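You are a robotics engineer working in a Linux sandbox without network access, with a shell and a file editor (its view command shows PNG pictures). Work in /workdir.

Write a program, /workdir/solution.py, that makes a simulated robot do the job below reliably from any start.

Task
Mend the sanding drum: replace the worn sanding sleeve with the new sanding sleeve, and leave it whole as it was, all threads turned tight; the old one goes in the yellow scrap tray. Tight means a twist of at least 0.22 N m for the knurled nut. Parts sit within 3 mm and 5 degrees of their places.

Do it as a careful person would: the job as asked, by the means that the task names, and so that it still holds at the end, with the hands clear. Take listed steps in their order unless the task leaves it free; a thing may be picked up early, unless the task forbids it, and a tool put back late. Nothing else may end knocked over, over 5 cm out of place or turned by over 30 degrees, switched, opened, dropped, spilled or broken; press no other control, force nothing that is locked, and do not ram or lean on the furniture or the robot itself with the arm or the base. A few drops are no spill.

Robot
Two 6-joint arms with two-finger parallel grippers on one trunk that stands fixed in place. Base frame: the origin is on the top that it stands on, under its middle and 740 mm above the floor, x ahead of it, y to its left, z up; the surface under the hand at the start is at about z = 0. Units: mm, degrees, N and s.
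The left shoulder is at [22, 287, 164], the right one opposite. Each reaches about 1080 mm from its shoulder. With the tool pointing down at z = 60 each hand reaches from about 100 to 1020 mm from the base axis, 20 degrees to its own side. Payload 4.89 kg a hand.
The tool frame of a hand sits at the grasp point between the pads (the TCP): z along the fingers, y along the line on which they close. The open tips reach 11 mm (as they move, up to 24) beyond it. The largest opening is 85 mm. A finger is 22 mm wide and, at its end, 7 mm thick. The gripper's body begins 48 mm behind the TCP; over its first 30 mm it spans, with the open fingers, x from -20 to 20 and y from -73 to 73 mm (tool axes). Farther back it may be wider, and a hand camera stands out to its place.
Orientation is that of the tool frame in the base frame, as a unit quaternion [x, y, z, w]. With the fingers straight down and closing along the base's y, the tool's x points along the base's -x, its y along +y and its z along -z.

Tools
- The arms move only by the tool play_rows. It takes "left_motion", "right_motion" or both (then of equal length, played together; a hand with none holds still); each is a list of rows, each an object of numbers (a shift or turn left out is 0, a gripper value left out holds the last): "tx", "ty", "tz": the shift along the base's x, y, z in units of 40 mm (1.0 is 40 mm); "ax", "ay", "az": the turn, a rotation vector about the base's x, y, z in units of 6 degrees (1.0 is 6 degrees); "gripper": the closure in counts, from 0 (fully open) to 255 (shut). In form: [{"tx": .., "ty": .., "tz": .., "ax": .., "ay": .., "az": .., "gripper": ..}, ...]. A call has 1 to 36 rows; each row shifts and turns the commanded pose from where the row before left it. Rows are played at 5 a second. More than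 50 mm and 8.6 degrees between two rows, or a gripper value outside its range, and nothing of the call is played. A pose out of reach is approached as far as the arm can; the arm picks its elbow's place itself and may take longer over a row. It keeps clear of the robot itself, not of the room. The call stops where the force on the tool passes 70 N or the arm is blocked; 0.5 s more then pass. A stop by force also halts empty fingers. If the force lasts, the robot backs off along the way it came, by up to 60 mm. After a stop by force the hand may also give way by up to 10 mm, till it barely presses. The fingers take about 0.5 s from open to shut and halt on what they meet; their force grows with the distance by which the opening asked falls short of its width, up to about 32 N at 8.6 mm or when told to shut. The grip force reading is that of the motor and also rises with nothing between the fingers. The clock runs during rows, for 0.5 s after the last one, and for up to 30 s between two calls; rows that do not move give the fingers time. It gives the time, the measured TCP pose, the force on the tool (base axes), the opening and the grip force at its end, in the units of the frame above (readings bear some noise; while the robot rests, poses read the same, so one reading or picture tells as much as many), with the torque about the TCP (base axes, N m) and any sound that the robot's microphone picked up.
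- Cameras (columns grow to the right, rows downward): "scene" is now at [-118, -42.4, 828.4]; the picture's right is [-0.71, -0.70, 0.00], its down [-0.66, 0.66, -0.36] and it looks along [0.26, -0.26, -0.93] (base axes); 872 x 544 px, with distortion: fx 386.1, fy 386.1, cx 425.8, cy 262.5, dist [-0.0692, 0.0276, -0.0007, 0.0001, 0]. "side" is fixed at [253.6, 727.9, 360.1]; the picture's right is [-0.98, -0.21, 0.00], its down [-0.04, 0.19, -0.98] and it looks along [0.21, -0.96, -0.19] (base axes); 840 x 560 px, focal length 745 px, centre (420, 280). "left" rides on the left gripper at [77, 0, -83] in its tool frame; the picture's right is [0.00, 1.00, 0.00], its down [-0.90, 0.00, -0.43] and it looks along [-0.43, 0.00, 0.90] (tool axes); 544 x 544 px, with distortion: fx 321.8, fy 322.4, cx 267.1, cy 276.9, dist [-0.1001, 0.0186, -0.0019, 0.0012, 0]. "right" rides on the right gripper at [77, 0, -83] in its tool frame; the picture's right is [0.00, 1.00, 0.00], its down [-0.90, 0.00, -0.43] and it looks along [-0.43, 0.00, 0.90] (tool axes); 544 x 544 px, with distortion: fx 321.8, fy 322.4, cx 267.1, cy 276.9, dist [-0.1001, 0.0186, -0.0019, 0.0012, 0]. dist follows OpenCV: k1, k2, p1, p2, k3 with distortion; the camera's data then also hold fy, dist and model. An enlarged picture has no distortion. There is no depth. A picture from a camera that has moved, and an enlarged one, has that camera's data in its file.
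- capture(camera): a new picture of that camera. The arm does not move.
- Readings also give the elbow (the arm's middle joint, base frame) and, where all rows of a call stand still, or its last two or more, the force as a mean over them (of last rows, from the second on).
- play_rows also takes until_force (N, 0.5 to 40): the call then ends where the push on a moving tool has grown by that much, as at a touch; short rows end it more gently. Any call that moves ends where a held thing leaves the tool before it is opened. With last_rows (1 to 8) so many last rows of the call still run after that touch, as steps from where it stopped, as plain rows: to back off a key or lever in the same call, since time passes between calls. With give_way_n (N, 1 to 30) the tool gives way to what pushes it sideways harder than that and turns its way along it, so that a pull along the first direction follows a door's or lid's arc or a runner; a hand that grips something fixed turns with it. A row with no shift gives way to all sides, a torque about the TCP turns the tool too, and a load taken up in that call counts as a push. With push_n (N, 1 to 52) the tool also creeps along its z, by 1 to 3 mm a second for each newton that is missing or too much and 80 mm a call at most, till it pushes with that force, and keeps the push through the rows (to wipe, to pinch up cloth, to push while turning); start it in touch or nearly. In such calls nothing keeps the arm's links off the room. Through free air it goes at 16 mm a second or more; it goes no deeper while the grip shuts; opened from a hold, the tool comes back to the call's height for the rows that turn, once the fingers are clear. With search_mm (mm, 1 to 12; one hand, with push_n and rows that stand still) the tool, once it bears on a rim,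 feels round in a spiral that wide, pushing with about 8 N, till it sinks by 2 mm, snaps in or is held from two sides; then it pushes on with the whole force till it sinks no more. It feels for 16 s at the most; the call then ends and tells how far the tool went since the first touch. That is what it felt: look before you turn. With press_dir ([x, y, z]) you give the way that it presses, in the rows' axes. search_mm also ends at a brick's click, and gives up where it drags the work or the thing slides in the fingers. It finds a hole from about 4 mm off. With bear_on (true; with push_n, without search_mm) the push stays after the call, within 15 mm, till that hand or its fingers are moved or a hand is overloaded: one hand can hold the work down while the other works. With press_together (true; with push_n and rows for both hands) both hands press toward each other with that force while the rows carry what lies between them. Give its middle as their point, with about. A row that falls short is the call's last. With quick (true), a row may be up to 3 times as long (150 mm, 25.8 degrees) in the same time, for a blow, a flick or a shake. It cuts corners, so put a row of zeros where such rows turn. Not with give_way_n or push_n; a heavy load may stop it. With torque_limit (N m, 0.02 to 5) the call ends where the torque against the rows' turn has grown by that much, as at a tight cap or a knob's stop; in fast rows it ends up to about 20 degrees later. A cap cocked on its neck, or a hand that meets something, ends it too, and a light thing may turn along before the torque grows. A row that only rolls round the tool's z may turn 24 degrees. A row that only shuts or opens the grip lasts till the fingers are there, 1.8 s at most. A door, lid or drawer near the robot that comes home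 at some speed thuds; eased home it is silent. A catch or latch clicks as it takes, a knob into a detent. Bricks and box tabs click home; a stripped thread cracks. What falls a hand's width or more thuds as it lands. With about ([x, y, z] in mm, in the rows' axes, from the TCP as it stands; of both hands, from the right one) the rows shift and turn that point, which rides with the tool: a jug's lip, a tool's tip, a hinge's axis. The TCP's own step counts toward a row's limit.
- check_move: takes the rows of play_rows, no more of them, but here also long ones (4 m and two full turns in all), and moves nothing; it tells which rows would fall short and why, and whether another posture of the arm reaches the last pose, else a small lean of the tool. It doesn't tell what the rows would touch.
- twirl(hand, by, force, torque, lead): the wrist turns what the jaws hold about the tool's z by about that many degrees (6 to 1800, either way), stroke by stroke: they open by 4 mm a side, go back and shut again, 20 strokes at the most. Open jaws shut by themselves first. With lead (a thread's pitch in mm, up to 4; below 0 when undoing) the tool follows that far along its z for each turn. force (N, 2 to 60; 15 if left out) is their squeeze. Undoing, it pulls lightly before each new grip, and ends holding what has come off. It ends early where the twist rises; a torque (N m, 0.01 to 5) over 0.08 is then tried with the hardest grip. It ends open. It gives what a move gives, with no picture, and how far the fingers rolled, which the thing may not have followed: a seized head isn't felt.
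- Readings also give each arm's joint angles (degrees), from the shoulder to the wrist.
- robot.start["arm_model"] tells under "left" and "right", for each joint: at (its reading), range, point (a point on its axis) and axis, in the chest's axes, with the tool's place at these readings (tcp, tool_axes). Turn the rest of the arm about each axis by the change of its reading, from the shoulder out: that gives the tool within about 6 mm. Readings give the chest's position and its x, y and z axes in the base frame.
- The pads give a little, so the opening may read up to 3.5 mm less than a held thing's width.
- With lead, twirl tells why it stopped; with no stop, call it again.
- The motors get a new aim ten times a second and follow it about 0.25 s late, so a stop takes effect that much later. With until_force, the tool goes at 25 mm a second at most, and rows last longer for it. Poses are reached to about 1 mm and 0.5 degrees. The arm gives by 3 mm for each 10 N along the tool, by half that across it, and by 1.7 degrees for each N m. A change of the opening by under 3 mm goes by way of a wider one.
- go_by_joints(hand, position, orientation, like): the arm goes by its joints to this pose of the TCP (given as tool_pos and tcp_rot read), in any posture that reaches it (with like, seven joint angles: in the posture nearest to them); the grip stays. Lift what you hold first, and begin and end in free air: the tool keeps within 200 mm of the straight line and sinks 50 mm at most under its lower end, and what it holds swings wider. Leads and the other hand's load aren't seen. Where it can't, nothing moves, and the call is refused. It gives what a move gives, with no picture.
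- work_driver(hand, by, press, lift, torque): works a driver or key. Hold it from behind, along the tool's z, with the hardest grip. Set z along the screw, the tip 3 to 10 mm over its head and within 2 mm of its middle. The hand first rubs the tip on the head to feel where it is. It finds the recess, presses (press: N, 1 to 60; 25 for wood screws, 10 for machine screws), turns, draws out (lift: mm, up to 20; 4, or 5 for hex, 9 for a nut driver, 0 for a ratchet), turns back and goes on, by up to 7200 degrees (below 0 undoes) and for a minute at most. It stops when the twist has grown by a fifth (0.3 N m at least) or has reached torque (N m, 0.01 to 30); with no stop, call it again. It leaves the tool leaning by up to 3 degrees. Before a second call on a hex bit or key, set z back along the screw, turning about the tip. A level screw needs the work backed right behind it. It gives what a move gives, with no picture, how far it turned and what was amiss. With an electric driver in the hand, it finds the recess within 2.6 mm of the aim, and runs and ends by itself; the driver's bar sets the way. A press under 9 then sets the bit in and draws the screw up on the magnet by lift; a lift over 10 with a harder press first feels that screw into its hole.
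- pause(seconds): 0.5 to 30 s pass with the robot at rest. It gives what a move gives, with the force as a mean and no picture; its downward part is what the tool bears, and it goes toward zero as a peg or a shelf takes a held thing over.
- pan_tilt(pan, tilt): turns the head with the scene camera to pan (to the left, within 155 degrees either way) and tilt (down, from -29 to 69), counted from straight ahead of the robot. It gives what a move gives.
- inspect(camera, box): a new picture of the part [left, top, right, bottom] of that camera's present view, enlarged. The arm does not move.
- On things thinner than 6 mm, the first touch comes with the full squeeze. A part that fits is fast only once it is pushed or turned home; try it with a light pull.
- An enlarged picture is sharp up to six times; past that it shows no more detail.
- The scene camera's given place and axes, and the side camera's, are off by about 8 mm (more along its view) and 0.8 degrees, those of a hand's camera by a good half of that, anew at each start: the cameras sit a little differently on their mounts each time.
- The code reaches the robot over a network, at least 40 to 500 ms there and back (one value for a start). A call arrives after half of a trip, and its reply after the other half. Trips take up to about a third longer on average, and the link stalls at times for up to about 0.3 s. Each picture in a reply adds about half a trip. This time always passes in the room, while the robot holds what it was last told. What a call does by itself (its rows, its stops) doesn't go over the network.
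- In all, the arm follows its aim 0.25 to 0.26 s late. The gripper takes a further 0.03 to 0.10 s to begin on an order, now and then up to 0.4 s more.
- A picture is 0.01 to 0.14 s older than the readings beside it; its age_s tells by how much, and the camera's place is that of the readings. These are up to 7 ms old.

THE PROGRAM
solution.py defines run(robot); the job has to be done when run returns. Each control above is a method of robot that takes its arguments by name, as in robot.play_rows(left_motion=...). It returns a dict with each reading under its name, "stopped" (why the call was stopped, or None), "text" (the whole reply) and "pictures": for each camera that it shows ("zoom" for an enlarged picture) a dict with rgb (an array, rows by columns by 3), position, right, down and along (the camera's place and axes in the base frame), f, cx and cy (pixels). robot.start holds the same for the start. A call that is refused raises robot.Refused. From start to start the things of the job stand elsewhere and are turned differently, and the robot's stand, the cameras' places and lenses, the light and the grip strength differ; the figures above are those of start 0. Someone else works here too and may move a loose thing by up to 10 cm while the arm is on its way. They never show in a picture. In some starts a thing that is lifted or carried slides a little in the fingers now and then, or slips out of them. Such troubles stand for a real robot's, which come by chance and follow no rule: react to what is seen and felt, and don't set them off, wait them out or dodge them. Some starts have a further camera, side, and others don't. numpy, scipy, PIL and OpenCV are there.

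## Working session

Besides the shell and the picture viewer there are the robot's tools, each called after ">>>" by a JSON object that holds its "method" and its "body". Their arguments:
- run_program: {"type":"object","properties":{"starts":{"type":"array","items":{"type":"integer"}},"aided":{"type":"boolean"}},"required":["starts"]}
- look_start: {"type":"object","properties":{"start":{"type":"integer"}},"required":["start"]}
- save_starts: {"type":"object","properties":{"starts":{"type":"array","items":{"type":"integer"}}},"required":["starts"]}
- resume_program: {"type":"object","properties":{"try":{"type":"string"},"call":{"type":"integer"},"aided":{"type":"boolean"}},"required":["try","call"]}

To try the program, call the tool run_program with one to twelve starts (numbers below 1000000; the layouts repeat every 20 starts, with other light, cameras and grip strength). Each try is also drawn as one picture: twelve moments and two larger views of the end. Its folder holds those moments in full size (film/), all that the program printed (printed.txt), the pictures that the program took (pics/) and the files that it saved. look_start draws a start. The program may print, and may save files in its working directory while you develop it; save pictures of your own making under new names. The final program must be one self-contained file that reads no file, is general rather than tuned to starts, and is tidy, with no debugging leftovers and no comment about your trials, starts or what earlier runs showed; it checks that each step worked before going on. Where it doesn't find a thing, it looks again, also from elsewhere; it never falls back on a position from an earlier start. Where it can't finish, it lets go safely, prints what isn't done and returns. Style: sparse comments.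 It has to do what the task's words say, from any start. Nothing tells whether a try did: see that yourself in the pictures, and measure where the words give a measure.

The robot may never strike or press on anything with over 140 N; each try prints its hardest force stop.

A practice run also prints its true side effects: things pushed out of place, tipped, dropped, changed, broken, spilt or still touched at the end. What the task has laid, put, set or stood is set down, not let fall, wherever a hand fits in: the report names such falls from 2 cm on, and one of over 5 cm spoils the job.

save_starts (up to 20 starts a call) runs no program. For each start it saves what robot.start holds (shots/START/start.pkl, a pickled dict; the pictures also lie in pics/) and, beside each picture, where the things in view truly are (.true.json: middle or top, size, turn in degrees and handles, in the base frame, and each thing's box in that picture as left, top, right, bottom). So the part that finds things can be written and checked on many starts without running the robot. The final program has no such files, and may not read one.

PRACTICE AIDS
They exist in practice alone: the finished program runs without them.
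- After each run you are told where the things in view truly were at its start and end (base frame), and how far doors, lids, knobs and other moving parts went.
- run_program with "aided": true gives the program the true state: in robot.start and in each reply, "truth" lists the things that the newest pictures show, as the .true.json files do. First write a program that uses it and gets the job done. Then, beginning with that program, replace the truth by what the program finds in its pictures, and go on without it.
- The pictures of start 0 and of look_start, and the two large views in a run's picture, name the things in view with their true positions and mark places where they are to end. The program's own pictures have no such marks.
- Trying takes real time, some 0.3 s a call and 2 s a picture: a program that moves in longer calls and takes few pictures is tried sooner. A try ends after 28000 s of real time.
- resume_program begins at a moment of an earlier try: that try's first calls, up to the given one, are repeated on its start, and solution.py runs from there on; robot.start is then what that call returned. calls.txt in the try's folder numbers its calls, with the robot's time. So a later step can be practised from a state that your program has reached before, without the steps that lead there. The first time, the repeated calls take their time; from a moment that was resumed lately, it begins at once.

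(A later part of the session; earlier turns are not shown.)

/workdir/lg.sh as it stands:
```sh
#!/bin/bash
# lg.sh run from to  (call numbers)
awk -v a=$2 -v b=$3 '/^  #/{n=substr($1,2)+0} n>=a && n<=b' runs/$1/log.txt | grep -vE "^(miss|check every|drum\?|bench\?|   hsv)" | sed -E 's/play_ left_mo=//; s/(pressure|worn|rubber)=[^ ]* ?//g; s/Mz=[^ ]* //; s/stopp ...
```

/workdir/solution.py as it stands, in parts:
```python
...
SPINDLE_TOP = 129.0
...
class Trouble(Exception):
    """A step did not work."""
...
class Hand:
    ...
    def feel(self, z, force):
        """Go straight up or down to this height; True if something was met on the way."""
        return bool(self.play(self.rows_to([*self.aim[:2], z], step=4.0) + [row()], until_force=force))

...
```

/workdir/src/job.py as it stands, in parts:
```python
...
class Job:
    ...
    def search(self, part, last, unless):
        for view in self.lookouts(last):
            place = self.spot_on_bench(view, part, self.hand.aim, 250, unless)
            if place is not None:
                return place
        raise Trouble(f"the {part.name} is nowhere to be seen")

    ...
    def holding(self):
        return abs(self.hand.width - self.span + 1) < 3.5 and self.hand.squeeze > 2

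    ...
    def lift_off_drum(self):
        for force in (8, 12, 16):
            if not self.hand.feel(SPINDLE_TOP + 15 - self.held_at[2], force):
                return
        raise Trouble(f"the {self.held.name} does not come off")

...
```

```bash
cd /workdir && for d in runs/041_*; do echo "== $d"; python3 - $d <<'EOF'
import sys,re
L=open(sys.argv[1]+'/log.txt').read().split('\n')
i=max(k for k,l in enumerate(L) if l.startswith('STEP tighten'))
print([re.search(r'\[fingers.*|\[.*',l).group(0) for l in L[i:] if ' twirl ' in l],[re.search(r'knurled=\S*?/(-?\d+)',l).group(1) for l in L[i:] if l.startswith('PIC') and 'knurled' in l])
for l in L:
    if l.startswith('FIRM'): print(re.sub(r'(\d)0(?=[ \]])',r'\1',l).replace('0.','.'))
    if l.startswith('TORQUE'): print(l)
EOF
done; ./lg.sh 041_start101 78 125 230
```

```text
== runs/041_start101
['[fingers rolled: 0.0 strokes: 2]'] ['-97', '-106']
FIRM .43 12 4.3 [.1 .2 .1 .1 .1 .3 .4 .4 .5 .5 .7 .7]
TORQUE [-106.00 [0.32 -107] [0.50 -108] [0.47 -109] [0.40 -110]]
== runs/041_start108
['[fingers rolled: 22.0 strokes: 2]'] ['-69', '-79']
FIRM .42 28 27.2 [.3 .4 .3 .4 .4 .4 .3 .3 .3 .2 .3 .2 .2 .2 .2 .2 .1 .1 .1 .1 .2 .3 .3 .4 .5 .6 .5 .5]
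TORQUE [-79.00 [0.26 -80] [0.40 -81] [0.44 -82] [0.35 -83]]
== runs/041_start112
['[fingers rolled: 1.0 strokes: 2]'] ['-153', '-164']
FIRM .39 8 29.3 [.5 .5 .4 .2 .5 .4 .1 .6]
TORQUE [-164.00 [0.27 -165] [0.46 -166] [0.42 -167] [0.36 -168]]
== runs/041_start124
['[fingers rolled: 194.0 strokes: 4]'] ['108', '-106']
FIRM .38 6 37.7 [.3 .6 .6 .5 .6 .5]
TORQUE [-106.00 [0.27 -107] [0.44 -108] [0.46 -109] [0.40 -110]]
== runs/041_start130
['[fingers rolled: 501.0 strokes: 5]'] ['-5', '179']
FIRM .41 25 4.5 [.4 .4 .4 .3 .2 .3 .3 .3 .2 .2 .2 .1 .1 .1 .0 -.1 .1 .2 .2 .3 .4 .5 .4 .6 .6]
TORQUE [179.00 [0.37 178] [0.36 177] [0.34 175] [0.40 174]]
== runs/041_start38
['[fingers rolled: 21.0 strokes: 2]'] ['-94', '-100']
FIRM .38 33 27.3 [.4 .5 .3 .5 .4 .3 .1 .3 .4 .4 .3 .3 .3 .3 .3 .3 .2 .2 .2 .2 .2 .1 .1 .0 .0 .0 .2 .2 .5 .5 .6 .5 .5]
TORQUE [-100.00 [0.35 -101] [0.37 -102] [0.44 -103] [0.33 -103]]
== runs/041_start71
['[fingers rolled: 12.0 strokes: 2]'] ['-89', '-100']
FIRM .41 32 26.3 [.3 .4 .4 .4 .4 .3 .3 .3 .3 .0 .3 .3 .2 .3 .2 .1 .2 .2 .1 .2 .1 .1 .1 .1 .2 .4 .3 .5 .4 .5 .5 .5]
TORQUE [-100.00 [0.41 -101] [0.28 -102] [0.35 -103] [0.31 -104]]
== runs/041_start94
['[fingers rolled: 8.0 strokes: 2]'] ['-87', '-93']
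FIRM .39 23 27.7 [.1 .2 .2 .2 .1 .1 .0 .0 .0 .2 .3 .3 .3 .4 .3 .2 .4 .3 .4 .5 .4 .4 .5]
TORQUE [-93.00 [0.28 -94] [0.33 -96] [0.39 -97] [0.38 -98]]
  #78 3 t=167.4 p=389.0 220.6 70.8 e=-0.1 -0.1 -0.2 F=-0.3 -0.5 -0.5 w=84.9 ff=0.1  
PIC 17 new=[351,-24,25]/33/0 guide=[390,219,6]/-90/0 knurled=[232,20,9]/-74/0 yellow=[370,-218,15]/-90/0
STEP take off the pressure plate
  #80 13 t=170.9 p=349.4 82.0 161.9 e=0.1 0.1 0.3 F=0.4 -0.5 -0.8 w=84.9 ff=0.1  
PIC 18 new=[351,-24,25]/33/0 guide=[390,219,6]/-90/0 knurled=[232,20,9]/-74/0 yellow=[370,-218,15]/-90/0
  #82 3 t=174.2 p=349.4 82.1 161.9 e=0.1 0.1 0.3 F=0.0 -0.5 -0.2 w=71.3 ff=0.1  
  #83 13 until_f=6 t=177.5 p=349.8 81.7 114.1 e=0.1 0.1 0.3 F=-0.8 0.0 0.7 w=71.3 ff=0.0  
PIC 19 new=[351,-24,25]/33/0 guide=[390,219,6]/-90/0 knurled=[232,20,9]/-74/0 yellow=[370,-218,15]/-90/0
between pressure plate [[[-0.33 -0.07] 0.38]]
  #85 4 t=179.5 p=349.9 81.8 114.4 e=0.2 0.1 0.3 F=0.2 0.5 -0.1 w=52.8 ff=42.2  
  #86 14 until_f=8 t=181.9 p=349.7 82.1 143.1 e=0.1 -0.0 0.3 F=-0.3 -1.1 1.3 w=9.6 ff=43.6 stop 9 the force on the tool changed by as much as was asked
  #87 7 until_f=12 t=183.1 p=349.7 82.2 143.1 e=0.1 -0.0 0.3 F=0.4 1.0 1.0 w=9.6 ff=43.7 stop 3 the force on the tool changed by as much as was asked
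  #88 7 until_f=16 t=184.5 p=349.7 82.2 143.1 e=0.1 -0.0 0.3 F=-0.4 -0.4 -0.5 w=9.6 ff=44.1 stop 4 the force on the tool changed by as much as was asked
TROUBLE take_off the pressure plate does not come off
  #89 2 t=185.6 p=349.7 82.2 143.1 e=0.1 -0.0 0.3 F=0.0 0.9 -0.1 w=9.6 ff=43.6  
  #90 1 t=186.7 p=349.7 82.2 143.1 e=0.1 -0.0 0.3 F=0.0 0.1 0.5 w=25.2 ff=0.0  
  #91 3 t=187.9 p=350.4 81.8 172.6 e=0.1 -0.0 0.3 F=0.2 0.3 -0.3 w=25.2 ff=0.0  
  #92 7 t=190.0 p=350.4 81.9 181.2 e=0.1 0.0 -0.2 F=-0.7 0.5 -0.4 w=85.3 ff=0.1  
PIC 20 new=[351,-24,25]/33/0 guide=[390,219,6]/-90/0 knurled=[232,20,9]/-74/0 yellow=[370,-218,15]/-90/0
  #94 3 t=192.6 p=350.6 81.5 161.6 e=0.1 0.0 -0.2 F=0.9 0.6 0.2 w=85.3 ff=0.2  
PIC 21 new=[351,-24,25]/33/0 guide=[390,219,6]/-90/0 knurled=[232,20,9]/-74/0 yellow=[370,-218,15]/-90/0
  #96 3 t=195.7 p=350.6 81.5 161.6 e=0.1 0.0 -0.2 F=0.1 0.6 -0.3 w=71.1 ff=0.0  
  #97 13 until_f=6 t=199.0 p=349.9 82.6 114.9 e=0.1 0.0 -0.2 F=0.0 -0.1 0.7 w=71.1 ff=0.0  
  #98 2 t=200.1 p=349.7 81.5 113.8 e=0.1 0.0 -0.2 F=-1.3 0.6 -0.1 w=71.1 ff=0.2  
  #99 2 t=201.1 p=350.0 82.4 113.9 e=0.1 0.0 -0.2 F=-0.7 0.8 0.1 w=71.1 ff=0.0  
PIC 22 new=[351,-24,25]/33/0 guide=[390,219,6]/-90/0 knurled=[232,20,9]/-74/0 yellow=[370,-218,15]/-90/0
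between pressure plate [[[-0.24 -0.11] 0.38]]
  #101 4 t=203.1 p=350.0 82.2 114.1 e=0.0 0.0 -0.2 F=0.5 -0.5 0.9 w=52.5 ff=42.0  
  #102 15 until_f=8 t=205.6 p=350.4 82.0 143.0 e=-0.3 -0.1 -0.2 F=0.0 0.7 -0.4 w=9.5 ff=43.4 stop 10 the force on the tool changed by as much as was asked
  #103 7 until_f=12 t=206.8 p=350.4 82.0 143.0 e=-0.2 -0.1 -0.2 F=-1.4 1.4 0.6 w=9.5 ff=44.2 stop 3 the force on the tool changed by as much as was asked
  #104 7 until_f=16 t=208.1 p=350.4 81.9 143.0 e=-0.1 -0.1 -0.2 F=-1.1 0.7 0.1 w=9.5 ff=43.8 stop 3 the force on the tool changed by as much as was asked
TROUBLE take_off the pressure plate does not come off
  #105 2 t=209.1 p=350.4 81.9 143.0 e=-0.1 -0.1 -0.2 F=1.0 -0.8 -0.3 w=9.5 ff=43.5  
  #106 1 t=210.2 p=350.5 81.9 143.0 e=-0.0 0.5 -0.2 F=0.0 0.6 -0.8 w=25.2 ff=0.1  
  #107 3 t=211.5 p=350.4 81.9 172.2 e=0.5 0.0 -0.2 F=0.4 -0.8 0.8 w=25.2 ff=0.1  
  #108 7 t=213.5 p=349.7 83.6 180.6 e=0.3 -0.0 0.3 F=-0.1 -0.3 -0.3 w=85.0 ff=0.0  
PIC 23 new=[351,-24,25]/33/0 guide=[390,219,6]/-90/0 knurled=[232,20,9]/-74/0 yellow=[370,-218,15]/-90/0
  #110 3 t=216.3 p=349.9 83.6 161.0 e=0.3 -0.0 0.3 F=-0.2 -0.6 0.2 w=85.0 ff=0.2  
PIC 24 new=[351,-24,25]/33/0 guide=[390,219,6]/-90/0 knurled=[232,20,9]/-74/0 yellow=[370,-218,15]/-90/0
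  #112 3 t=219.2 p=349.9 83.6 161.0 e=0.3 -0.0 0.3 F=0.0 0.4 0.0 w=71.3 ff=0.0  
  #113 13 until_f=6 t=222.4 p=350.1 83.1 114.2 e=0.3 -0.0 0.3 F=0.2 0.0 0.4 w=71.3 ff=0.0  
  #114 2 t=223.5 p=349.7 81.7 113.6 e=0.3 -0.0 0.3 F=-0.7 -0.5 -0.4 w=71.3 ff=0.0  
PIC 25 new=[351,-24,25]/33/0 guide=[390,219,6]/-90/0 knurled=[232,20,9]/-74/0 yellow=[370,-218,15]/-90/0
between pressure plate [[[-0.61 0.03] 0.38]]
  #116 4 t=225.4 p=349.8 81.8 113.8 e=0.3 -0.0 0.3 F=0.4 0.2 -0.3 w=52.8 ff=42.9  
  #117 14 until_f=8 t=228.9 p=350.1 81.6 164.7 e=0.5 0.1 0.5 F=0.0 -0.5 -0.8 w=52.8 ff=43.0  
PIC 26 new=[351,-24,25]/33/0 guide=[390,219,6]/-90/0 knurled=[232,20,9]/-74/0 yellow=[370,-218,15]/-90/0
  #120 15 t=233.1 p=210.4 110.6 80.9 e=0.5 -0.0 0.5 F=0.1 0.3 -0.7 w=52.8 ff=42.8  
  #121 18 until_f=3 t=237.2 p=209.3 111.1 21.8 e=0.5 0.1 0.3 F=0.1 0.9 -0.9 w=52.0 ff=40.4 stop 17 the force on the tool changed by as much as was asked
PIC 27 new=[351,-24,25]/33/0 guide=[390,219,6]/-90/0 knurled=[232,20,9]/-74/0 yellow=[370,-218,15]/-90/0
  #123 1 t=238.5 p=209.3 111.1 21.7 e=0.5 0.1 0.3 F=-0.1 -0.5 0.8 w=69.0 ff=0.1  
  #124 4 t=240.0 p=209.1 110.1 68.4 e=0.0 0.2 0.5 F=0.0 0.6 0.1 w=69.0 ff=0.1  
```

```bash
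cd /workdir && grep -H TROUBLE runs/03[45]_*/log.txt runs/028*/log.txt runs/02[034]*/log.txt runs/041*/log.txt | sed 's/\/log.txt:TROUBLE//; s/runs\///' | cut -c1-110 | awk '{k=$1; $1=""; c[$0]++; s[$0]=s[$0]" "k} END{for(x in c) print c[x], x, "|", substr(s[x],1,110)}' | sort -rn; grep -n "#8[5-8] " runs/041_start101/log.txt | cut -c1-400; cat runs/041_start101/printed.txt
```

```text
11  take_off forced slip |  023_start61 023_start61 023_start61 023_start63 023_start63 023_start64 023_start64 023_start67 023_start69 0
6  scrap forced slip |  023_start60 023_start61 023_start64 023_start67 023_start69 023_start70
6  put_on the new sleeve is not between the fingers |  035_start131 028_start76 020_start34 023_start70 023_start71 041_start124
4  take_off the part slipped out of the fingers |  028_start98 023_start71 024_start84 024_start84
4  take_off the fingers cannot get at the guide disc |  023_start63 023_start63 023_start63 023_start63
4  scrap the fingers cannot get at the worn sleeve |  023_start60 023_start60 023_start60 023_start60
4  put_on forced slip |  023_start67 023_start69 023_start70 023_start71
3  put_on the pressure plate is not between the fingers |  034_start103 028_start94 024_start83
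3  put_on the knurled nut does not go on |  034_start101 034_start117 028_start77
2  take_off the pressure plate does not come off |  041_start101 041_start101
2  scrap the fingers missed the worn sleeve |  020_start32 020_start35
2  put_on the pressure plate is hemmed in |  024_start87 024_start87
2  put_on the part slipped out of the fingers |  028_start77 023_start64
2  put_on the new sleeve has slid in the fingers |  024_start84 024_start89
2  put_on the guide disc is not between the fingers |  035_start126 041_start94
1  screw_on the knurled nut has slid in the fingers |  035_start127
1  put_on the knurled nut is not between the fingers |  020_start39
1  put_on the arm did not get there (stopped in row 3 (left hand): the force on the tool passed its |  034_start117
119:  #85 play_ left_mo=4 t=179.5 p=349.9 81.8 114.4 e=0.2 0.1 0.3 F=0.2 0.5 -0.1 Mz=0.01 w=52.8 ff=42.2  
120:  #86 play_ left_mo=14 until_f=8 t=181.9 p=349.7 82.1 143.1 e=0.1 -0.0 0.3 F=-0.3 -1.1 1.3 Mz=0.05 w=9.6 ff=43.6 stopped in row 9 (left hand): the force on the tool changed by as much as was asked; the commanded pose now lies on the row's line, as far along as the tool got 
121:  #87 play_ left_mo=7 until_f=12 t=183.1 p=349.7 82.2 143.1 e=0.1 -0.0 0.3 F=0.4 1.0 1.0 Mz=0.17 w=9.6 ff=43.7 stopped in row 3 (left hand): the force on the tool changed by as much as was asked; the commanded pose now lies on the row's line, as far along as the tool got 
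122:  #88 play_ left_mo=7 until_f=16 t=184.5 p=349.7 82.2 143.1 e=0.1 -0.0 0.3 F=-0.4 -0.4 -0.5 Mz=-0.07 w=9.6 ff=44.1 stopped in row 4 (left hand): the force on the tool changed by as much as was asked; the commanded pose now lies on the row's line, as far along as the tool got 
#88 t=184.5 TROUBLE take_off the pressure plate does not come off
#104 t=208.1 TROUBLE take_off the pressure plate does not come off
The new sleeve is on the drum, the nut is tight and the worn sleeve is in the tray.
t 589.2 calls 322
```

```bash
cd /workdir && for d in 028_start98 023_start71 024_start84 028_start77; do echo $d; grep -B2 "TROUBLE.*slipped out" runs/$d/log.txt | cut -c1-260; done; echo; grep -h "until_f=8 .*stopped" runs/0[234]*/log.txt | grep -v "w=3[23]" | cut -c1-200 | head -20; ls runs/041_start101/film runs/041_start101/pics | head -40
```

```text
028_start98
check every row is in reach
  #52 play_ left_mo=21 t=129.5 p=250.3 209.7 166.3 e=-0.1 -0.2 -0.2 F=-0.2 0.1 0.1 Mz=0.0 w=0.0 ff=20.1 stopped in row 17 (left hand): the held thing left the tool; the commanded pose is now the measured one [heard: thud]
TROUBLE take_off the part slipped out of the fingers
023_start71
  #51 play_ left_mo=20 t=120.7 p=270.0 -49.5 87.5 e=0.1 0.2 0.1 F=0.6 0.4 -1.0 Mz=-0.01 w=32.5 ff=28.2  
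  #52 play_ left_mo=18 until_f=3 t=123.8 p=269.0 -50.9 45.2 e=-0.0 -0.2 0.1 F=0.1 0.8 -0.1 Mz=-0.01 w=0.0 ff=22.9 stopped in row 13 (left hand): the held thing left the tool; the commanded pose is now the measured one 
TROUBLE take_off the part slipped out of the fingers
024_start84
  #68 play_ left_mo=4 t=141.4 p=350.3 -17.5 124.0 e=-0.1 -0.0 -0.3 F=-0.1 -0.1 0.6 Mz=0.0 w=54.1 ff=34.0  
  #69 play_ left_mo=12 until_f=8 t=144.1 p=349.9 -17.4 161.0 e=-0.1 -0.1 -0.3 F=0.1 -0.1 0.4 Mz=-0.03 w=0.2 ff=28.4 stopped in row 11 (left hand): the held thing left the tool; the commanded pose is now the measured one 
TROUBLE take_off the part slipped out of the fingers
--
check every row is in reach
  #87 play_ left_mo=17 t=167.5 p=280.0 109.8 149.0 e=0.1 -0.0 0.2 F=0.6 -0.9 -0.1 Mz=-0.01 w=0.1 ff=28.4 stopped in row 14 (left hand): the held thing left the tool; the commanded pose is now the measured one [heard: thud]
TROUBLE take_off the part slipped out of the fingers
028_start77
check every row is in reach
  #211 play_ left_mo=21 t=386.0 p=350.1 81.8 172.0 e=-0.2 0.3 125.7 F=-0.1 -0.3 -0.7 Mz=-0.03 w=0.4 ff=32.2 stopped in row 4 (left hand): the held thing left the tool; the commanded pose is now the measured one 
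TROUBLE put_on the part slipped out of the fingers

  #39 play_ left_mo=4 until_f=8 t=85.1 p=249.9 32.0 146.2 e=0.0 0.0 118.8 F=1.9 0.1 -0.6 Mz=-0.02 w=34.1 ff=40.5 stopped in row 3 (left hand): the force on the tool changed by as much as was asked; th
  #68 play_ left_mo=13 until_f=8 t=144.4 p=349.8 81.9 132.7 e=-0.1 0.1 -0.0 F=-0.3 0.4 -0.6 Mz=0.0 w=54.0 ff=36.2 stopped in row 4 (left hand): the force on the tool changed by as much as was asked; t
  #206 play_ left_mo=25 until_f=8 t=407.1 p=349.4 32.7 106.6 e=0.0 0.2 0.2 F=-0.3 -0.4 -0.6 Mz=0.01 w=53.9 ff=9.0 stopped in row 6 (left hand): the force on the tool changed by as much as was asked; t
  #73 play_ left_mo=13 until_f=8 t=149.6 p=349.7 81.8 133.6 e=0.0 -0.1 -0.1 F=0.1 0.6 -2.0 Mz=-0.02 w=53.9 ff=39.2 stopped in row 5 (left hand): the force on the tool changed by as much as was asked; 
  #252 play_ left_mo=27 until_f=8 t=523.3 p=299.7 82.6 94.0 e=0.3 0.1 -0.3 F=0.7 -0.2 -0.3 Mz=-0.03 w=54.5 ff=7.8 stopped in row 3 (left hand): the force on the tool changed by as much as was asked; t
  #69 play_ left_mo=12 until_f=8 t=144.1 p=349.9 -17.4 161.0 e=-0.1 -0.1 -0.3 F=0.1 -0.1 0.4 Mz=-0.03 w=0.2 ff=28.4 stopped in row 11 (left hand): the held thing left the tool; the commanded pose is n
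  #31 play_ left_mo=4 until_f=8 t=70.2 p=249.8 32.3 140.8 e=0.2 -0.1 119.2 F=-0.1 2.3 0.0 Mz=0.04 w=34.1 ff=30.3 stopped in row 2 (left hand): the force on the tool changed by as much as was asked; th
  #104 play_ left_mo=27 until_f=8 t=217.0 p=349.5 32.9 123.1 e=-0.1 0.3 -0.1 F=0.0 0.3 0.3 Mz=-0.03 w=54.5 ff=8.0 stopped in row 11 (left hand): the force on the tool changed by as much as was asked; 
  #104 play_ left_mo=27 until_f=8 t=234.3 p=349.4 -17.5 92.3 e=-0.2 0.0 0.2 F=0.5 0.3 -0.3 Mz=0.01 w=54.1 ff=10.1 stopped in row 2 (left hand): the force on the tool changed by as much as was asked; t
  #38 play_ left_mo=4 until_f=8 t=102.0 p=249.5 32.6 146.9 e=-0.2 -0.3 119.3 F=0.7 -0.8 -0.5 Mz=0.02 w=34.1 ff=30.5 stopped in row 2 (left hand): the force on the tool changed by as much as was asked;
  #105 play_ left_mo=27 until_f=8 t=251.7 p=250.0 32.5 97.3 e=0.0 -0.1 0.0 F=-0.2 0.0 -0.3 Mz=0.0 w=54.0 ff=8.6 stopped in row 4 (left hand): the force on the tool changed by as much as was asked; the
  #86 play_ left_mo=14 until_f=8 t=181.9 p=349.7 82.1 143.1 e=0.1 -0.0 0.3 F=-0.3 -1.1 1.3 Mz=0.05 w=9.6 ff=43.6 stopped in row 9 (left hand): the force on the tool changed by as much as was asked; th
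  #102 play_ left_mo=15 until_f=8 t=205.6 p=350.4 82.0 143.0 e=-0.3 -0.1 -0.2 F=0.0 0.7 -0.4 Mz=0.17 w=9.5 ff=43.4 stopped in row 10 (left hand): the force on the tool changed by as much as was asked;
runs/041_start101/film:
00_0s.png
01_29s.png
02_58s.png
03_96s.png
04_133s.png
05_167s.png
06_199s.png
07_252s.png
08_315s.png
09_397s.png
10_498s.png
11_589s.png

runs/041_start101/pics:
000_left.json
000_left.png
000_right.json
000_right.png
000_scene.json
000_scene.png
000_side.json
000_side.png
006_left.json
006_left.png
009_left.json
009_left.png
011_left.json
011_left.png
013_left.json
013_left.png
016_left.json
016_left.png
019_left.json
019_left.png
021_left.json
021_left.png
023_left.json
023_left.png
026_left.json
```

```bash
cd /workdir && python3 - <<'EOF'
p='src/job.py'; s=open(p).read()
old='''            if not self.hand.feel(SPINDLE_TOP + 15 - self.held_at[2], force):
                return
'''
new='''            caught = self.hand.feel(SPINDLE_TOP + 15 - self.held_at[2], force)
            if not self.holding():
                raise Trouble(f"the {self.held.name} is not in the fingers")
            if not caught:
                return
'''
assert old in s
open(p,'w').write(s.replace(old,new))
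EOF
python3 build.py final && cp solution.py final_v2.py && awk 'length>120{print FILENAME": "FNR}' solution.py; grep -nE "note\(|keep\(|# dev|truth|open\(|pickle|TORQUES" solution.py; python3 -m pyflakes solution.py 2>&1 | head; grep -n "#" solution.py; python3 - <<'EOF'
import ast,re
src=open('/workdir/solution.py').read()
t=ast.parse(src)
names=set()
for n in ast.walk(t):
    if isinstance(n,(ast.FunctionDef,ast.ClassDef)): names.add(n.name)
    elif isinstance(n,ast.Name) and isinstance(n.ctx,ast.Store): names.add(n.id)
    elif isinstance(n,ast.Attribute) and isinstance(n.ctx,ast.Store): names.add(n.attr)
    elif isinstance(n,ast.alias): names.add(n.asname or n.name)
print('used once:',[n for n in names if len(re.findall(r'\b'+n+r'\b',src))<2])
EOF
sed -n 215,322p solution.py
```

```text
final 1174 lines
python3.13: No module named pyflakes
14:# seat: height of the underside on the drum; hold: height of the TCP over the underside;
15:# rings: round edges seen from above, as (radius, depth below the top, weight)
47:# x, y, z and yaw of the hand
213:    # One long straight edge suits a good share of any outline, and must not count.
591:        self.places = {}  # the middle of each part's underside
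592:        self.taken = []  # spots that looked free and were not
593:        self.blocked = []  # attitudes in which the hand did not get down to a fallen part
594:        self.held = self.held_at = self.span = None  # the part in the fingers, its underside from the TCP, its width
597:    # Seeing
603:        # The tool's own reading gives the camera's place in the frame that the arm moves in.
692:    # Finding room
739:    # Handling
791:            # A harder grip would clamp the sleeve to the rubber drum.
851:    # Parts that fell
892:            # A part that is nearly upright drops onto its face; one that is upside down goes onto its side first.
930:        # The bare rubber drum has one of a sleeve's two rings.
945:    # The nut
1000:    # The steps
1088:            # A nut that has slid in the fingers is on the spindle while the hand is still high.
used once: []


def fit_poses(views, part, spots, step, count):
    """The best poses (score, middle, way of the top) of a part that rests any way up near one of these spots."""
    if not len(spots):
        return []
    fields = [np.pad(edge_field(view.rgb)[1:-1, 1:-1], 1) for view in views]
    random = np.random.default_rng(0)

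    @cache
    def softened(index, sigma):
        return cv2.GaussianBlur(np.dstack([fields[index].real, fields[index].imag]), (0, 0), sigma) @ [1, 1j]

    def scores(feet, ups, blur):
        ups = np.broadcast_to(ups, feet.shape)
        middles, total = feet + resting_height(part, ups)[:, None] * [0, 0, 1], 0
        for index, view in enumerate(views):
            sigma = round(np.clip(blur / view.pixel_size(middles.mean(0)), 0.6, 4), 1)
            total += outline_scores(view, softened(index, sigma), part, middles, ups)
        return total / len(views)

    def refine(foot, up):
        feet, ups = foot[None], up[None]
        for spread in np.geomspace(1, 0.12, 9):
            pick = random.integers(len(ups), size=300)
            ups = ups[pick] + random.normal(0, (0.15 if abs(up[2]) > 0.5 else 0.1) * spread, (300, 3))
            ups /= np.linalg.norm(ups, axis=1, keepdims=True)
            feet = feet[pick] + random.normal(0, 0.7 * step * spread, (300, 3))
            feet[:, 2] = np.clip(feet[:, 2], foot[2] - 2, foot[2] + 14)
            fits = scores(feet, ups, spread * step / 4)
            best = np.argsort(-fits)[:12]
            feet, ups = feet[best], ups[best]
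        return fits.max(), feet[0] + [0, 0, resting_height(part, ups[0])], ups[0]

    standing = [(0, 0)] + [(22, turn) for turn in range(0, 360, 60)]
    lying = [(90, turn) for turn in range(0, 180, 12)]
    groups = [Rot.from_euler("yz", ways, degrees=True).apply([0, 0, side])
              for ways in (standing, lying) for side in ((1, -1) if part is NUT else (1,))]
    rough = [np.array([scores(spots, up, step / 4) for up in ups]) for ups in groups]
    promise, found = np.vstack(rough).max(0), []
    for _ in range(count):
        near = np.linalg.norm(spots - spots[promise.argmax()], axis=1) < part.radius
        seeds = [(spots[near][fits[way, near].argmax()], ups[way])
                 for ups, fits in zip(groups, rough) for way in np.argsort(-fits[:, near].max(1))[:2]]
        found.append(max((refine(*seed) for seed in seeds), key=lambda pose: pose[0]))
        promise[near] = -1
    return sorted(found, key=lambda pose: -pose[0])


def way_up(views, part, middle, up):
    """Only the nut has a top. Where it lies flat, the ring of its collar shows that it is upside down."""
    upward = up if up[2] > 0 else -up
    if part is not NUT:
        return upward
    if upward[2] < 0.9:
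        return up
    ring, level = ((COLLAR_RADIUS, 0, 1.0),), middle[2] + NUT.height / 2
    scores = [score for view in views for _, score in ring_peaks(view, ring, level, middle[:2], 3.5)]
    return -upward if max(scores, default=0) > 0.28 else upward


def hue_sat_val(colour, grey):
    """Colours judged against the grey of the bench, whose value becomes 1."""
    scaled = (np.asarray(colour, np.float32) / grey).astype(np.float32)
    hsv = cv2.cvtColor(scaled.reshape(-1, 1, 3), cv2.COLOR_RGB2HSV).reshape(scaled.shape)
    return hsv[..., 0], hsv[..., 1], hsv[..., 2]


def blobs(view, mask, z):
    """Outlines of the mask's patches on the level z, the largest first."""
    mask = cv2.morphologyEx(mask.astype(np.uint8), cv2.MORPH_OPEN, np.ones((3, 3)))
    found = []
    for contour in cv2.findContours(mask, cv2.RETR_EXTERNAL, cv2.CHAIN_APPROX_NONE)[0]:
        if len(contour) > 20:
            pixels = contour[:, 0]
            outline = view.on_plane(pixels, z).astype(np.float32)
            whole = pixels.min() > 1 and (pixels.max(0) < np.array(mask.shape[::-1]) - 2).all()
            if np.abs(outline).max() < 900:
                found.append((cv2.contourArea(outline), outline, whole))
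    return sorted(found, key=lambda blob: -blob[0])


def box_of(outline):
    """Middle, half sides (the longer first) and the direction of the longer one."""
    centre, sides, angle = cv2.minAreaRect(outline)
    if sides[0] < sides[1]:
        sides, angle = sides[::-1], angle + 90
    return np.array(centre), np.array(sides) / 2, (angle + 90) % 180 - 90


def find_tray(view, grey):
    hue, sat, val = hue_sat_val(view.rgb, grey)
    for area, outline, whole in blobs(view, (hue > 36) & (hue < 62) & (sat > 0.55) & (val > 0.3), 22):
        centre, half, angle = box_of(outline)
        if whole and area > 6000 and 55 < half[0] < 90 and 42 < half[1] < 72:
            return Block(centre, half, angle, 0, 30)
    return None


def find_leaflet(view):
    """The foot of the leaflet is a long straight step from the bench up to white."""
    step, best = 3.0, (0, None)
    grid = level_grid((0, 0), 0, 480, step)
    for angle in np.arange(-24, 24.1, 1.5):
        points = about_z(angle).apply(grid[80:-80].reshape(-1, 3)) + [480, 0, 0]
        points = points.reshape(-1, grid.shape[1], 3)
        colour, seen = view.sample(points)
        white = np.log(np.maximum(colour.min(2), 0.6 * np.median(view.rgb)))
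```

>>> {"method": "run_program", "body": {"starts": [2012,2033,2054,2075,2096,2117,2138,2159,2160,2181,2202,2223]}}

```text
start 2012: the program ran to its end; ended at 460 s after 230 calls; force stops 0; side effects: none; picture: runs/042_start2012/film.png
truly, at the start (base frame, mm): new sanding sleeve middle [355.0, -51.0, 25.0], turned -6.0 degrees; pressure plate middle [300.0, 82.0, 97.0], turned -90.0 degrees; guide disc middle [300.0, 82.0, 107.0], turned -90.0 degrees; knurled nut middle [300.0, 82.0, 122.0], turned -90.0 degrees; worn sanding sleeve middle [300.0, 82.0, 67.0], turned -90.0 degrees; drum scrap top [320.0, -218.0, 4.0], turned -90.0 degrees; leaflet middle [512.0, 41.0, 133.0], turned -92.0 degrees; yellow scrap tray middle [320.0, -218.0, 15.0], turned -90.0 degrees
truly, at the end (base frame, mm): new sanding sleeve middle [300.0, 82.0, 67.0], turned -7.0 degrees; pressure plate middle [300.0, 82.0, 96.0], turned -90.0 degrees; guide disc middle [300.0, 82.0, 107.0], turned -90.0 degrees; knurled nut middle [300.0, 82.0, 122.0], turned -107.0 degrees; worn sanding sleeve middle [321.0, -219.0, 29.0], turned -90.0 degrees; drum scrap top [320.0, -218.0, 4.0], turned -90.0 degrees; leaflet middle [512.0, 41.0, 133.0], turned -92.0 degrees; yellow scrap tray middle [320.0, -218.0, 15.0], turned -90.0 degrees
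The new sleeve is on the drum, the nut is tight and the worn sleeve is in the tray.

start 2033: the program ran to its end; ended at 2511 s after 590 calls; force stops 0; side effects: none; picture: runs/042_start2033/film.png
truly, at the start (base frame, mm): new sanding sleeve middle [303.0, -31.0, 25.0], turned -86.0 degrees; pressure plate middle [350.0, 82.0, 97.0], turned -90.0 degrees; guide disc middle [350.0, 82.0, 107.0], turned -90.0 degrees; knurled nut middle [350.0, 82.0, 122.0], turned -90.0 degrees; worn sanding sleeve middle [350.0, 82.0, 67.0], turned -90.0 degrees; drum scrap top [370.0, -218.0, 4.0], turned -90.0 degrees; leaflet middle [583.0, 63.0, 133.0], turned -89.0 degrees; yellow scrap tray middle [370.0, -218.0, 15.0], turned -90.0 degrees
truly, at the end (base frame, mm): new sanding sleeve middle [303.0, -31.0, 25.0], turned -86.0 degrees; pressure plate middle [350.0, 82.0, 97.0], turned -90.0 degrees; guide disc middle [350.0, 82.0, 107.0], turned -90.0 degrees; knurled nut middle [683.0, 552.0, 9.0], turned -48.0 degrees; worn sanding sleeve middle [350.0, 82.0, 67.0], turned -90.0 degrees; drum scrap top [370.0, -218.0, 4.0], turned -90.0 degrees; post rack middle [378.0, 782.0, 10.0], turned -90.0 degrees
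Stopped: the knurled nut is nowhere to be seen. Not done: take off the knurled nut, take off the guide disc, take off the pressure plate, put the worn sleeve in the tray, put on the new sleeve, put on the pressure plate, put on the guide disc, screw on the nut, tighten the nut, take the hand away.

start 2054: the program ran to its end; ended at 509 s after 263 calls; force stops 0; side effects: none; picture: runs/042_start2054/film.png
truly, at the start (base frame, mm): new sanding sleeve middle [170.0, -26.0, 25.0], turned 124.0 degrees; pressure plate middle [250.0, 82.0, 97.0], turned -90.0 degrees; guide disc middle [250.0, 82.0, 107.0], turned -90.0 degrees; knurled nut middle [250.0, 82.0, 122.0], turned -90.0 degrees; worn sanding sleeve middle [250.0, 82.0, 67.0], turned -90.0 degrees; drum scrap top [270.0, -218.0, 4.0], turned -90.0 degrees; leaflet middle [492.0, 87.0, 133.0], turned -96.0 degrees; yellow scrap tray middle [270.0, -218.0, 15.0], turned -90.0 degrees
truly, at the end (base frame, mm): new sanding sleeve middle [250.0, 82.0, 67.0], turned 81.0 degrees; pressure plate middle [250.0, 82.0, 96.0], turned -90.0 degrees; guide disc middle [250.0, 82.0, 107.0], turned -48.0 degrees; knurled nut middle [250.0, 82.0, 122.0], turned -99.0 degrees; worn sanding sleeve middle [271.0, -219.0, 29.0], turned -90.0 degrees; leaflet middle [492.0, 87.0, 133.0], turned -96.0 degrees; yellow scrap tray middle [270.0, -218.0, 15.0], turned -90.0 degrees
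The new sleeve is on the drum, the nut is tight and the worn sleeve is in the tray.

start 2075: the program ran to its end; ended at 510 s after 246 calls; force stops 0; side effects: none; picture: runs/042_start2075/film.png
truly, at the start (base frame, mm): new sanding sleeve middle [232.0, -151.0, 25.0], turned -51.0 degrees; pressure plate middle [350.0, 82.0, 97.0], turned -90.0 degrees; guide disc middle [350.0, 82.0, 107.0], turned -90.0 degrees; knurled nut middle [350.0, 82.0, 122.0], turned -90.0 degrees; worn sanding sleeve middle [350.0, 82.0, 67.0], turned -90.0 degrees; drum scrap top [370.0, -218.0, 4.0], turned -90.0 degrees; leaflet middle [548.0, 145.0, 133.0], turned -93.0 degrees; yellow scrap tray middle [370.0, -218.0, 15.0], turned -90.0 degrees
truly, at the end (base frame, mm): new sanding sleeve middle [349.0, 82.0, 67.0], turned -48.0 degrees; pressure plate middle [350.0, 82.0, 96.0], turned -90.0 degrees; guide disc middle [350.0, 82.0, 107.0], turned -90.0 degrees; knurled nut middle [350.0, 82.0, 122.0], turned -102.0 degrees; worn sanding sleeve middle [369.0, -218.0, 29.0], turned -90.0 degrees; drum scrap top [370.0, -218.0, 4.0], turned -90.0 degrees; leaflet middle [548.0, 145.0, 133.0], turned -93.0 degrees; yellow scrap tray middle [370.0, -218.0, 15.0], turned -90.0 degrees
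The new sleeve is on the drum, the nut is tight and the worn sleeve is in the tray.

start 2096: the program ran to its end; ended at 766 s after 331 calls; force stops 0; side effects: none; picture: runs/042_start2096/film.png
truly, at the start (base frame, mm): new sanding sleeve middle [443.0, 115.0, 25.0], turned 158.0 degrees; pressure plate middle [350.0, 82.0, 97.0], turned -90.0 degrees; guide disc middle [350.0, 82.0, 107.0], turned -90.0 degrees; knurled nut middle [350.0, 82.0, 122.0], turned -90.0 degrees; worn sanding sleeve middle [350.0, 82.0, 67.0], turned -90.0 degrees; drum scrap top [370.0, -218.0, 4.0], turned -90.0 degrees; leaflet middle [608.0, 107.0, 133.0], turned -91.0 degrees; yellow scrap tray middle [370.0, -218.0, 15.0], turned -90.0 degrees
truly, at the end (base frame, mm): new sanding sleeve middle [350.0, 82.0, 67.0], turned 171.0 degrees; pressure plate middle [350.0, 82.0, 96.0], turned -90.0 degrees; guide disc middle [350.0, 82.0, 107.0], turned -119.0 degrees; knurled nut middle [350.0, 82.0, 122.0], turned -101.0 degrees; worn sanding sleeve middle [370.0, -221.0, 29.0], turned 117.0 degrees; drum scrap top [370.0, -218.0, 4.0], turned -90.0 degrees; leaflet middle [608.0, 107.0, 133.0], turned -91.0 degrees; yellow scrap tray middle [370.0, -218.0, 15.0], turned -90.0 degrees
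The new sleeve is on the drum, the nut is tight and the worn sleeve is in the tray.

start 2117: the program ran to its end; ended at 469 s after 239 calls; force stops 0; side effects: none; picture: runs/042_start2117/film.png
truly, at the start (base frame, mm): new sanding sleeve middle [429.0, 120.0, 25.0], turned -93.0 degrees; pressure plate middle [350.0, 82.0, 97.0], turned -90.0 degrees; guide disc middle [350.0, 82.0, 107.0], turned -90.0 degrees; knurled nut middle [350.0, 82.0, 122.0], turned -90.0 degrees; worn sanding sleeve middle [350.0, 82.0, 67.0], turned -90.0 degrees; leaflet middle [598.0, 137.0, 133.0], turned -89.0 degrees; yellow scrap tray middle [285.0, -152.0, 15.0], turned 2.0 degrees
truly, at the end (base frame, mm): new sanding sleeve middle [350.0, 82.0, 67.0], turned -81.0 degrees; pressure plate middle [350.0, 82.0, 96.0], turned -90.0 degrees; guide disc middle [350.0, 82.0, 107.0], turned -90.0 degrees; knurled nut middle [350.0, 82.0, 122.0], turned -103.0 degrees; worn sanding sleeve middle [285.0, -154.0, 29.0], turned -180.0 degrees; drum scrap top [285.0, -152.0, 4.0], turned 2.0 degrees; leaflet middle [598.0, 137.0, 133.0], turned -89.0 degrees; yellow scrap tray middle [285.0, -152.0, 15.0], turned 2.0 degrees
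The new sleeve is on the drum, the nut is tight and the worn sleeve is in the tray.

start 2138: the program ran to its end; ended at 466 s after 228 calls; force stops 0; side effects: none; picture: runs/042_start2138/film.png
truly, at the start (base frame, mm): new sanding sleeve middle [168.0, 21.0, 25.0], turned -179.0 degrees; pressure plate middle [300.0, 82.0, 97.0], turned -90.0 degrees; guide disc middle [300.0, 82.0, 107.0], turned -90.0 degrees; knurled nut middle [300.0, 82.0, 122.0], turned -90.0 degrees; worn sanding sleeve middle [300.0, 82.0, 67.0], turned -90.0 degrees; drum scrap top [320.0, -218.0, 4.0], turned -90.0 degrees; leaflet middle [519.0, 160.0, 133.0], turned -89.0 degrees; yellow scrap tray middle [320.0, -218.0, 15.0], turned -90.0 degrees
truly, at the end (base frame, mm): new sanding sleeve middle [300.0, 82.0, 67.0], turned -135.0 degrees; pressure plate middle [300.0, 82.0, 96.0], turned -90.0 degrees; guide disc middle [300.0, 82.0, 107.0], turned -90.0 degrees; knurled nut middle [300.0, 82.0, 122.0], turned -106.0 degrees; worn sanding sleeve middle [319.0, -218.0, 29.0], turned -90.0 degrees; drum scrap top [320.0, -218.0, 4.0], turned -90.0 degrees; leaflet middle [519.0, 160.0, 133.0], turned -89.0 degrees; yellow scrap tray middle [320.0, -218.0, 15.0], turned -90.0 degrees
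The new sleeve is on the drum, the nut is tight and the worn sleeve is in the tray.

start 2159: the program ran to its end; ended at 501 s after 257 calls; force stops 0; side effects: none; picture: runs/042_start2159/film.png
truly, at the start (base frame, mm): new sanding sleeve middle [443.0, -18.0, 25.0], turned -105.0 degrees; pressure plate middle [350.0, 32.0, 97.0], turned -90.0 degrees; guide disc middle [350.0, 32.0, 107.0], turned -90.0 degrees; knurled nut middle [350.0, 32.0, 122.0], turned -90.0 degrees; worn sanding sleeve middle [350.0, 32.0, 67.0], turned -90.0 degrees; drum scrap top [328.0, -193.0, 4.0], turned -112.0 degrees; leaflet middle [605.0, 13.0, 133.0], turned -93.0 degrees; yellow scrap tray middle [328.0, -193.0, 15.0], turned -112.0 degrees
truly, at the end (base frame, mm): new sanding sleeve middle [350.0, 32.0, 67.0], turned -153.0 degrees; pressure plate middle [350.0, 32.0, 96.0], turned -90.0 degrees; guide disc middle [350.0, 32.0, 107.0], turned -90.0 degrees; knurled nut middle [350.0, 32.0, 122.0], turned -97.0 degrees; worn sanding sleeve middle [329.0, -194.0, 29.0], turned -90.0 degrees; drum scrap top [328.0, -193.0, 4.0], turned -112.0 degrees; leaflet middle [605.0, 13.0, 133.0], turned -93.0 degrees; yellow scrap tray middle [328.0, -193.0, 15.0], turned -112.0 degrees
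The new sleeve is on the drum, the nut is tight and the worn sleeve is in the tray.

start 2160: the program ran to its end; ended at 487 s after 254 calls; force stops 0; side effects: none; picture: runs/042_start2160/film.png
truly, at the start (base frame, mm): new sanding sleeve middle [213.0, -61.0, 25.0], turned 165.0 degrees; pressure plate middle [250.0, 32.0, 97.0], turned -90.0 degrees; guide disc middle [250.0, 32.0, 107.0], turned -90.0 degrees; knurled nut middle [250.0, 32.0, 122.0], turned -90.0 degrees; worn sanding sleeve middle [250.0, 32.0, 67.0], turned -90.0 degrees; drum scrap top [270.0, -268.0, 4.0], turned -90.0 degrees; leaflet middle [441.0, -12.0, 133.0], turned -91.0 degrees; yellow scrap tray middle [270.0, -268.0, 15.0], turned -90.0 degrees
truly, at the end (base frame, mm): new sanding sleeve middle [250.0, 33.0, 67.0], turned 104.0 degrees; pressure plate middle [250.0, 32.0, 96.0], turned -90.0 degrees; guide disc middle [250.0, 32.0, 107.0], turned -90.0 degrees; knurled nut middle [250.0, 32.0, 122.0], turned 52.0 degrees; worn sanding sleeve middle [269.0, -268.0, 29.0], turned -90.0 degrees; drum scrap top [270.0, -268.0, 4.0], turned -90.0 degrees; leaflet middle [441.0, -12.0, 133.0], turned -91.0 degrees; yellow scrap tray middle [270.0, -268.0, 15.0], turned -90.0 degrees
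The new sleeve is on the drum, the nut is tight and the worn sleeve is in the tray.

start 2181: the program ran to its end; ended at 504 s after 252 calls; force stops 0; side effects: none; picture: runs/042_start2181/film.png
truly, at the start (base frame, mm): new sanding sleeve middle [351.0, -24.0, 25.0], turned 33.0 degrees; pressure plate middle [350.0, 82.0, 97.0], turned -90.0 degrees; guide disc middle [350.0, 82.0, 107.0], turned -90.0 degrees; knurled nut middle [350.0, 82.0, 122.0], turned -90.0 degrees; worn sanding sleeve middle [350.0, 82.0, 67.0], turned -90.0 degrees; drum scrap top [370.0, -218.0, 4.0], turned -90.0 degrees; leaflet middle [570.0, 149.0, 133.0], turned -85.0 degrees; yellow scrap tray middle [370.0, -218.0, 15.0], turned -90.0 degrees
truly, at the end (base frame, mm): new sanding sleeve middle [350.0, 82.0, 67.0], turned 81.0 degrees; pressure plate middle [350.0, 82.0, 96.0], turned -89.0 degrees; guide disc middle [350.0, 82.0, 107.0], turned -90.0 degrees; knurled nut middle [350.0, 82.0, 122.0], turned -104.0 degrees; worn sanding sleeve middle [370.0, -219.0, 29.0], turned -90.0 degrees; drum scrap top [370.0, -218.0, 4.0], turned -90.0 degrees; leaflet middle [570.0, 149.0, 133.0], turned -85.0 degrees; yellow scrap tray middle [370.0, -218.0, 15.0], turned -90.0 degrees
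The new sleeve is on the drum, the nut is tight and the worn sleeve is in the tray.

start 2202: the program ran to its end; ended at 466 s after 251 calls; force stops 0; side effects: none; picture: runs/042_start2202/film.png
truly, at the start (base frame, mm): new sanding sleeve middle [390.0, -116.0, 25.0], turned -114.0 degrees; pressure plate middle [350.0, 32.0, 97.0], turned -90.0 degrees; guide disc middle [350.0, 32.0, 107.0], turned -90.0 degrees; knurled nut middle [350.0, 32.0, 122.0], turned -90.0 degrees; worn sanding sleeve middle [350.0, 32.0, 67.0], turned -90.0 degrees; drum scrap top [370.0, -268.0, 4.0], turned -90.0 degrees; leaflet middle [577.0, -2.0, 133.0], turned -88.0 degrees; yellow scrap tray middle [370.0, -268.0, 15.0], turned -90.0 degrees
truly, at the end (base frame, mm): new sanding sleeve middle [350.0, 32.0, 67.0], turned -117.0 degrees; pressure plate middle [350.0, 32.0, 96.0], turned -90.0 degrees; guide disc middle [350.0, 32.0, 107.0], turned -90.0 degrees; knurled nut middle [350.0, 32.0, 122.0], turned -97.0 degrees; worn sanding sleeve middle [371.0, -269.0, 29.0], turned -90.0 degrees; drum scrap top [370.0, -268.0, 4.0], turned -90.0 degrees; leaflet middle [577.0, -2.0, 133.0], turned -88.0 degrees; yellow scrap tray middle [370.0, -268.0, 15.0], turned -90.0 degrees
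The new sleeve is on the drum, the nut is tight and the worn sleeve is in the tray.

start 2223: the program ran to its end; ended at 593 s after 243 calls; force stops 0; side effects: none; picture: runs/042_start2223/film.png
truly, at the start (base frame, mm): new sanding sleeve middle [418.0, -66.0, 25.0], turned 157.0 degrees; pressure plate middle [350.0, 32.0, 97.0], turned -90.0 degrees; guide disc middle [350.0, 32.0, 107.0], turned -90.0 degrees; knurled nut middle [350.0, 32.0, 122.0], turned -90.0 degrees; worn sanding sleeve middle [350.0, 32.0, 67.0], turned -90.0 degrees; drum scrap top [332.0, -208.0, 4.0], turned 122.0 degrees; leaflet middle [591.0, 79.0, 133.0], turned -92.0 degrees
truly, at the end (base frame, mm): new sanding sleeve middle [349.0, 32.0, 67.0], turned 154.0 degrees; pressure plate middle [350.0, 32.0, 96.0], turned -90.0 degrees; guide disc middle [350.0, 32.0, 107.0], turned -94.0 degrees; knurled nut middle [350.0, 32.0, 122.0], turned -98.0 degrees; worn sanding sleeve middle [333.0, -207.0, 29.0], turned -60.0 degrees; drum scrap top [332.0, -208.0, 4.0], turned 122.0 degrees; leaflet middle [591.0, 79.0, 133.0], turned -92.0 degrees; yellow scrap tray middle [332.0, -208.0, 15.0], turned 122.0 degrees
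The new sleeve is on the drum, the nut is tight and the worn sleeve is in the tray.
```

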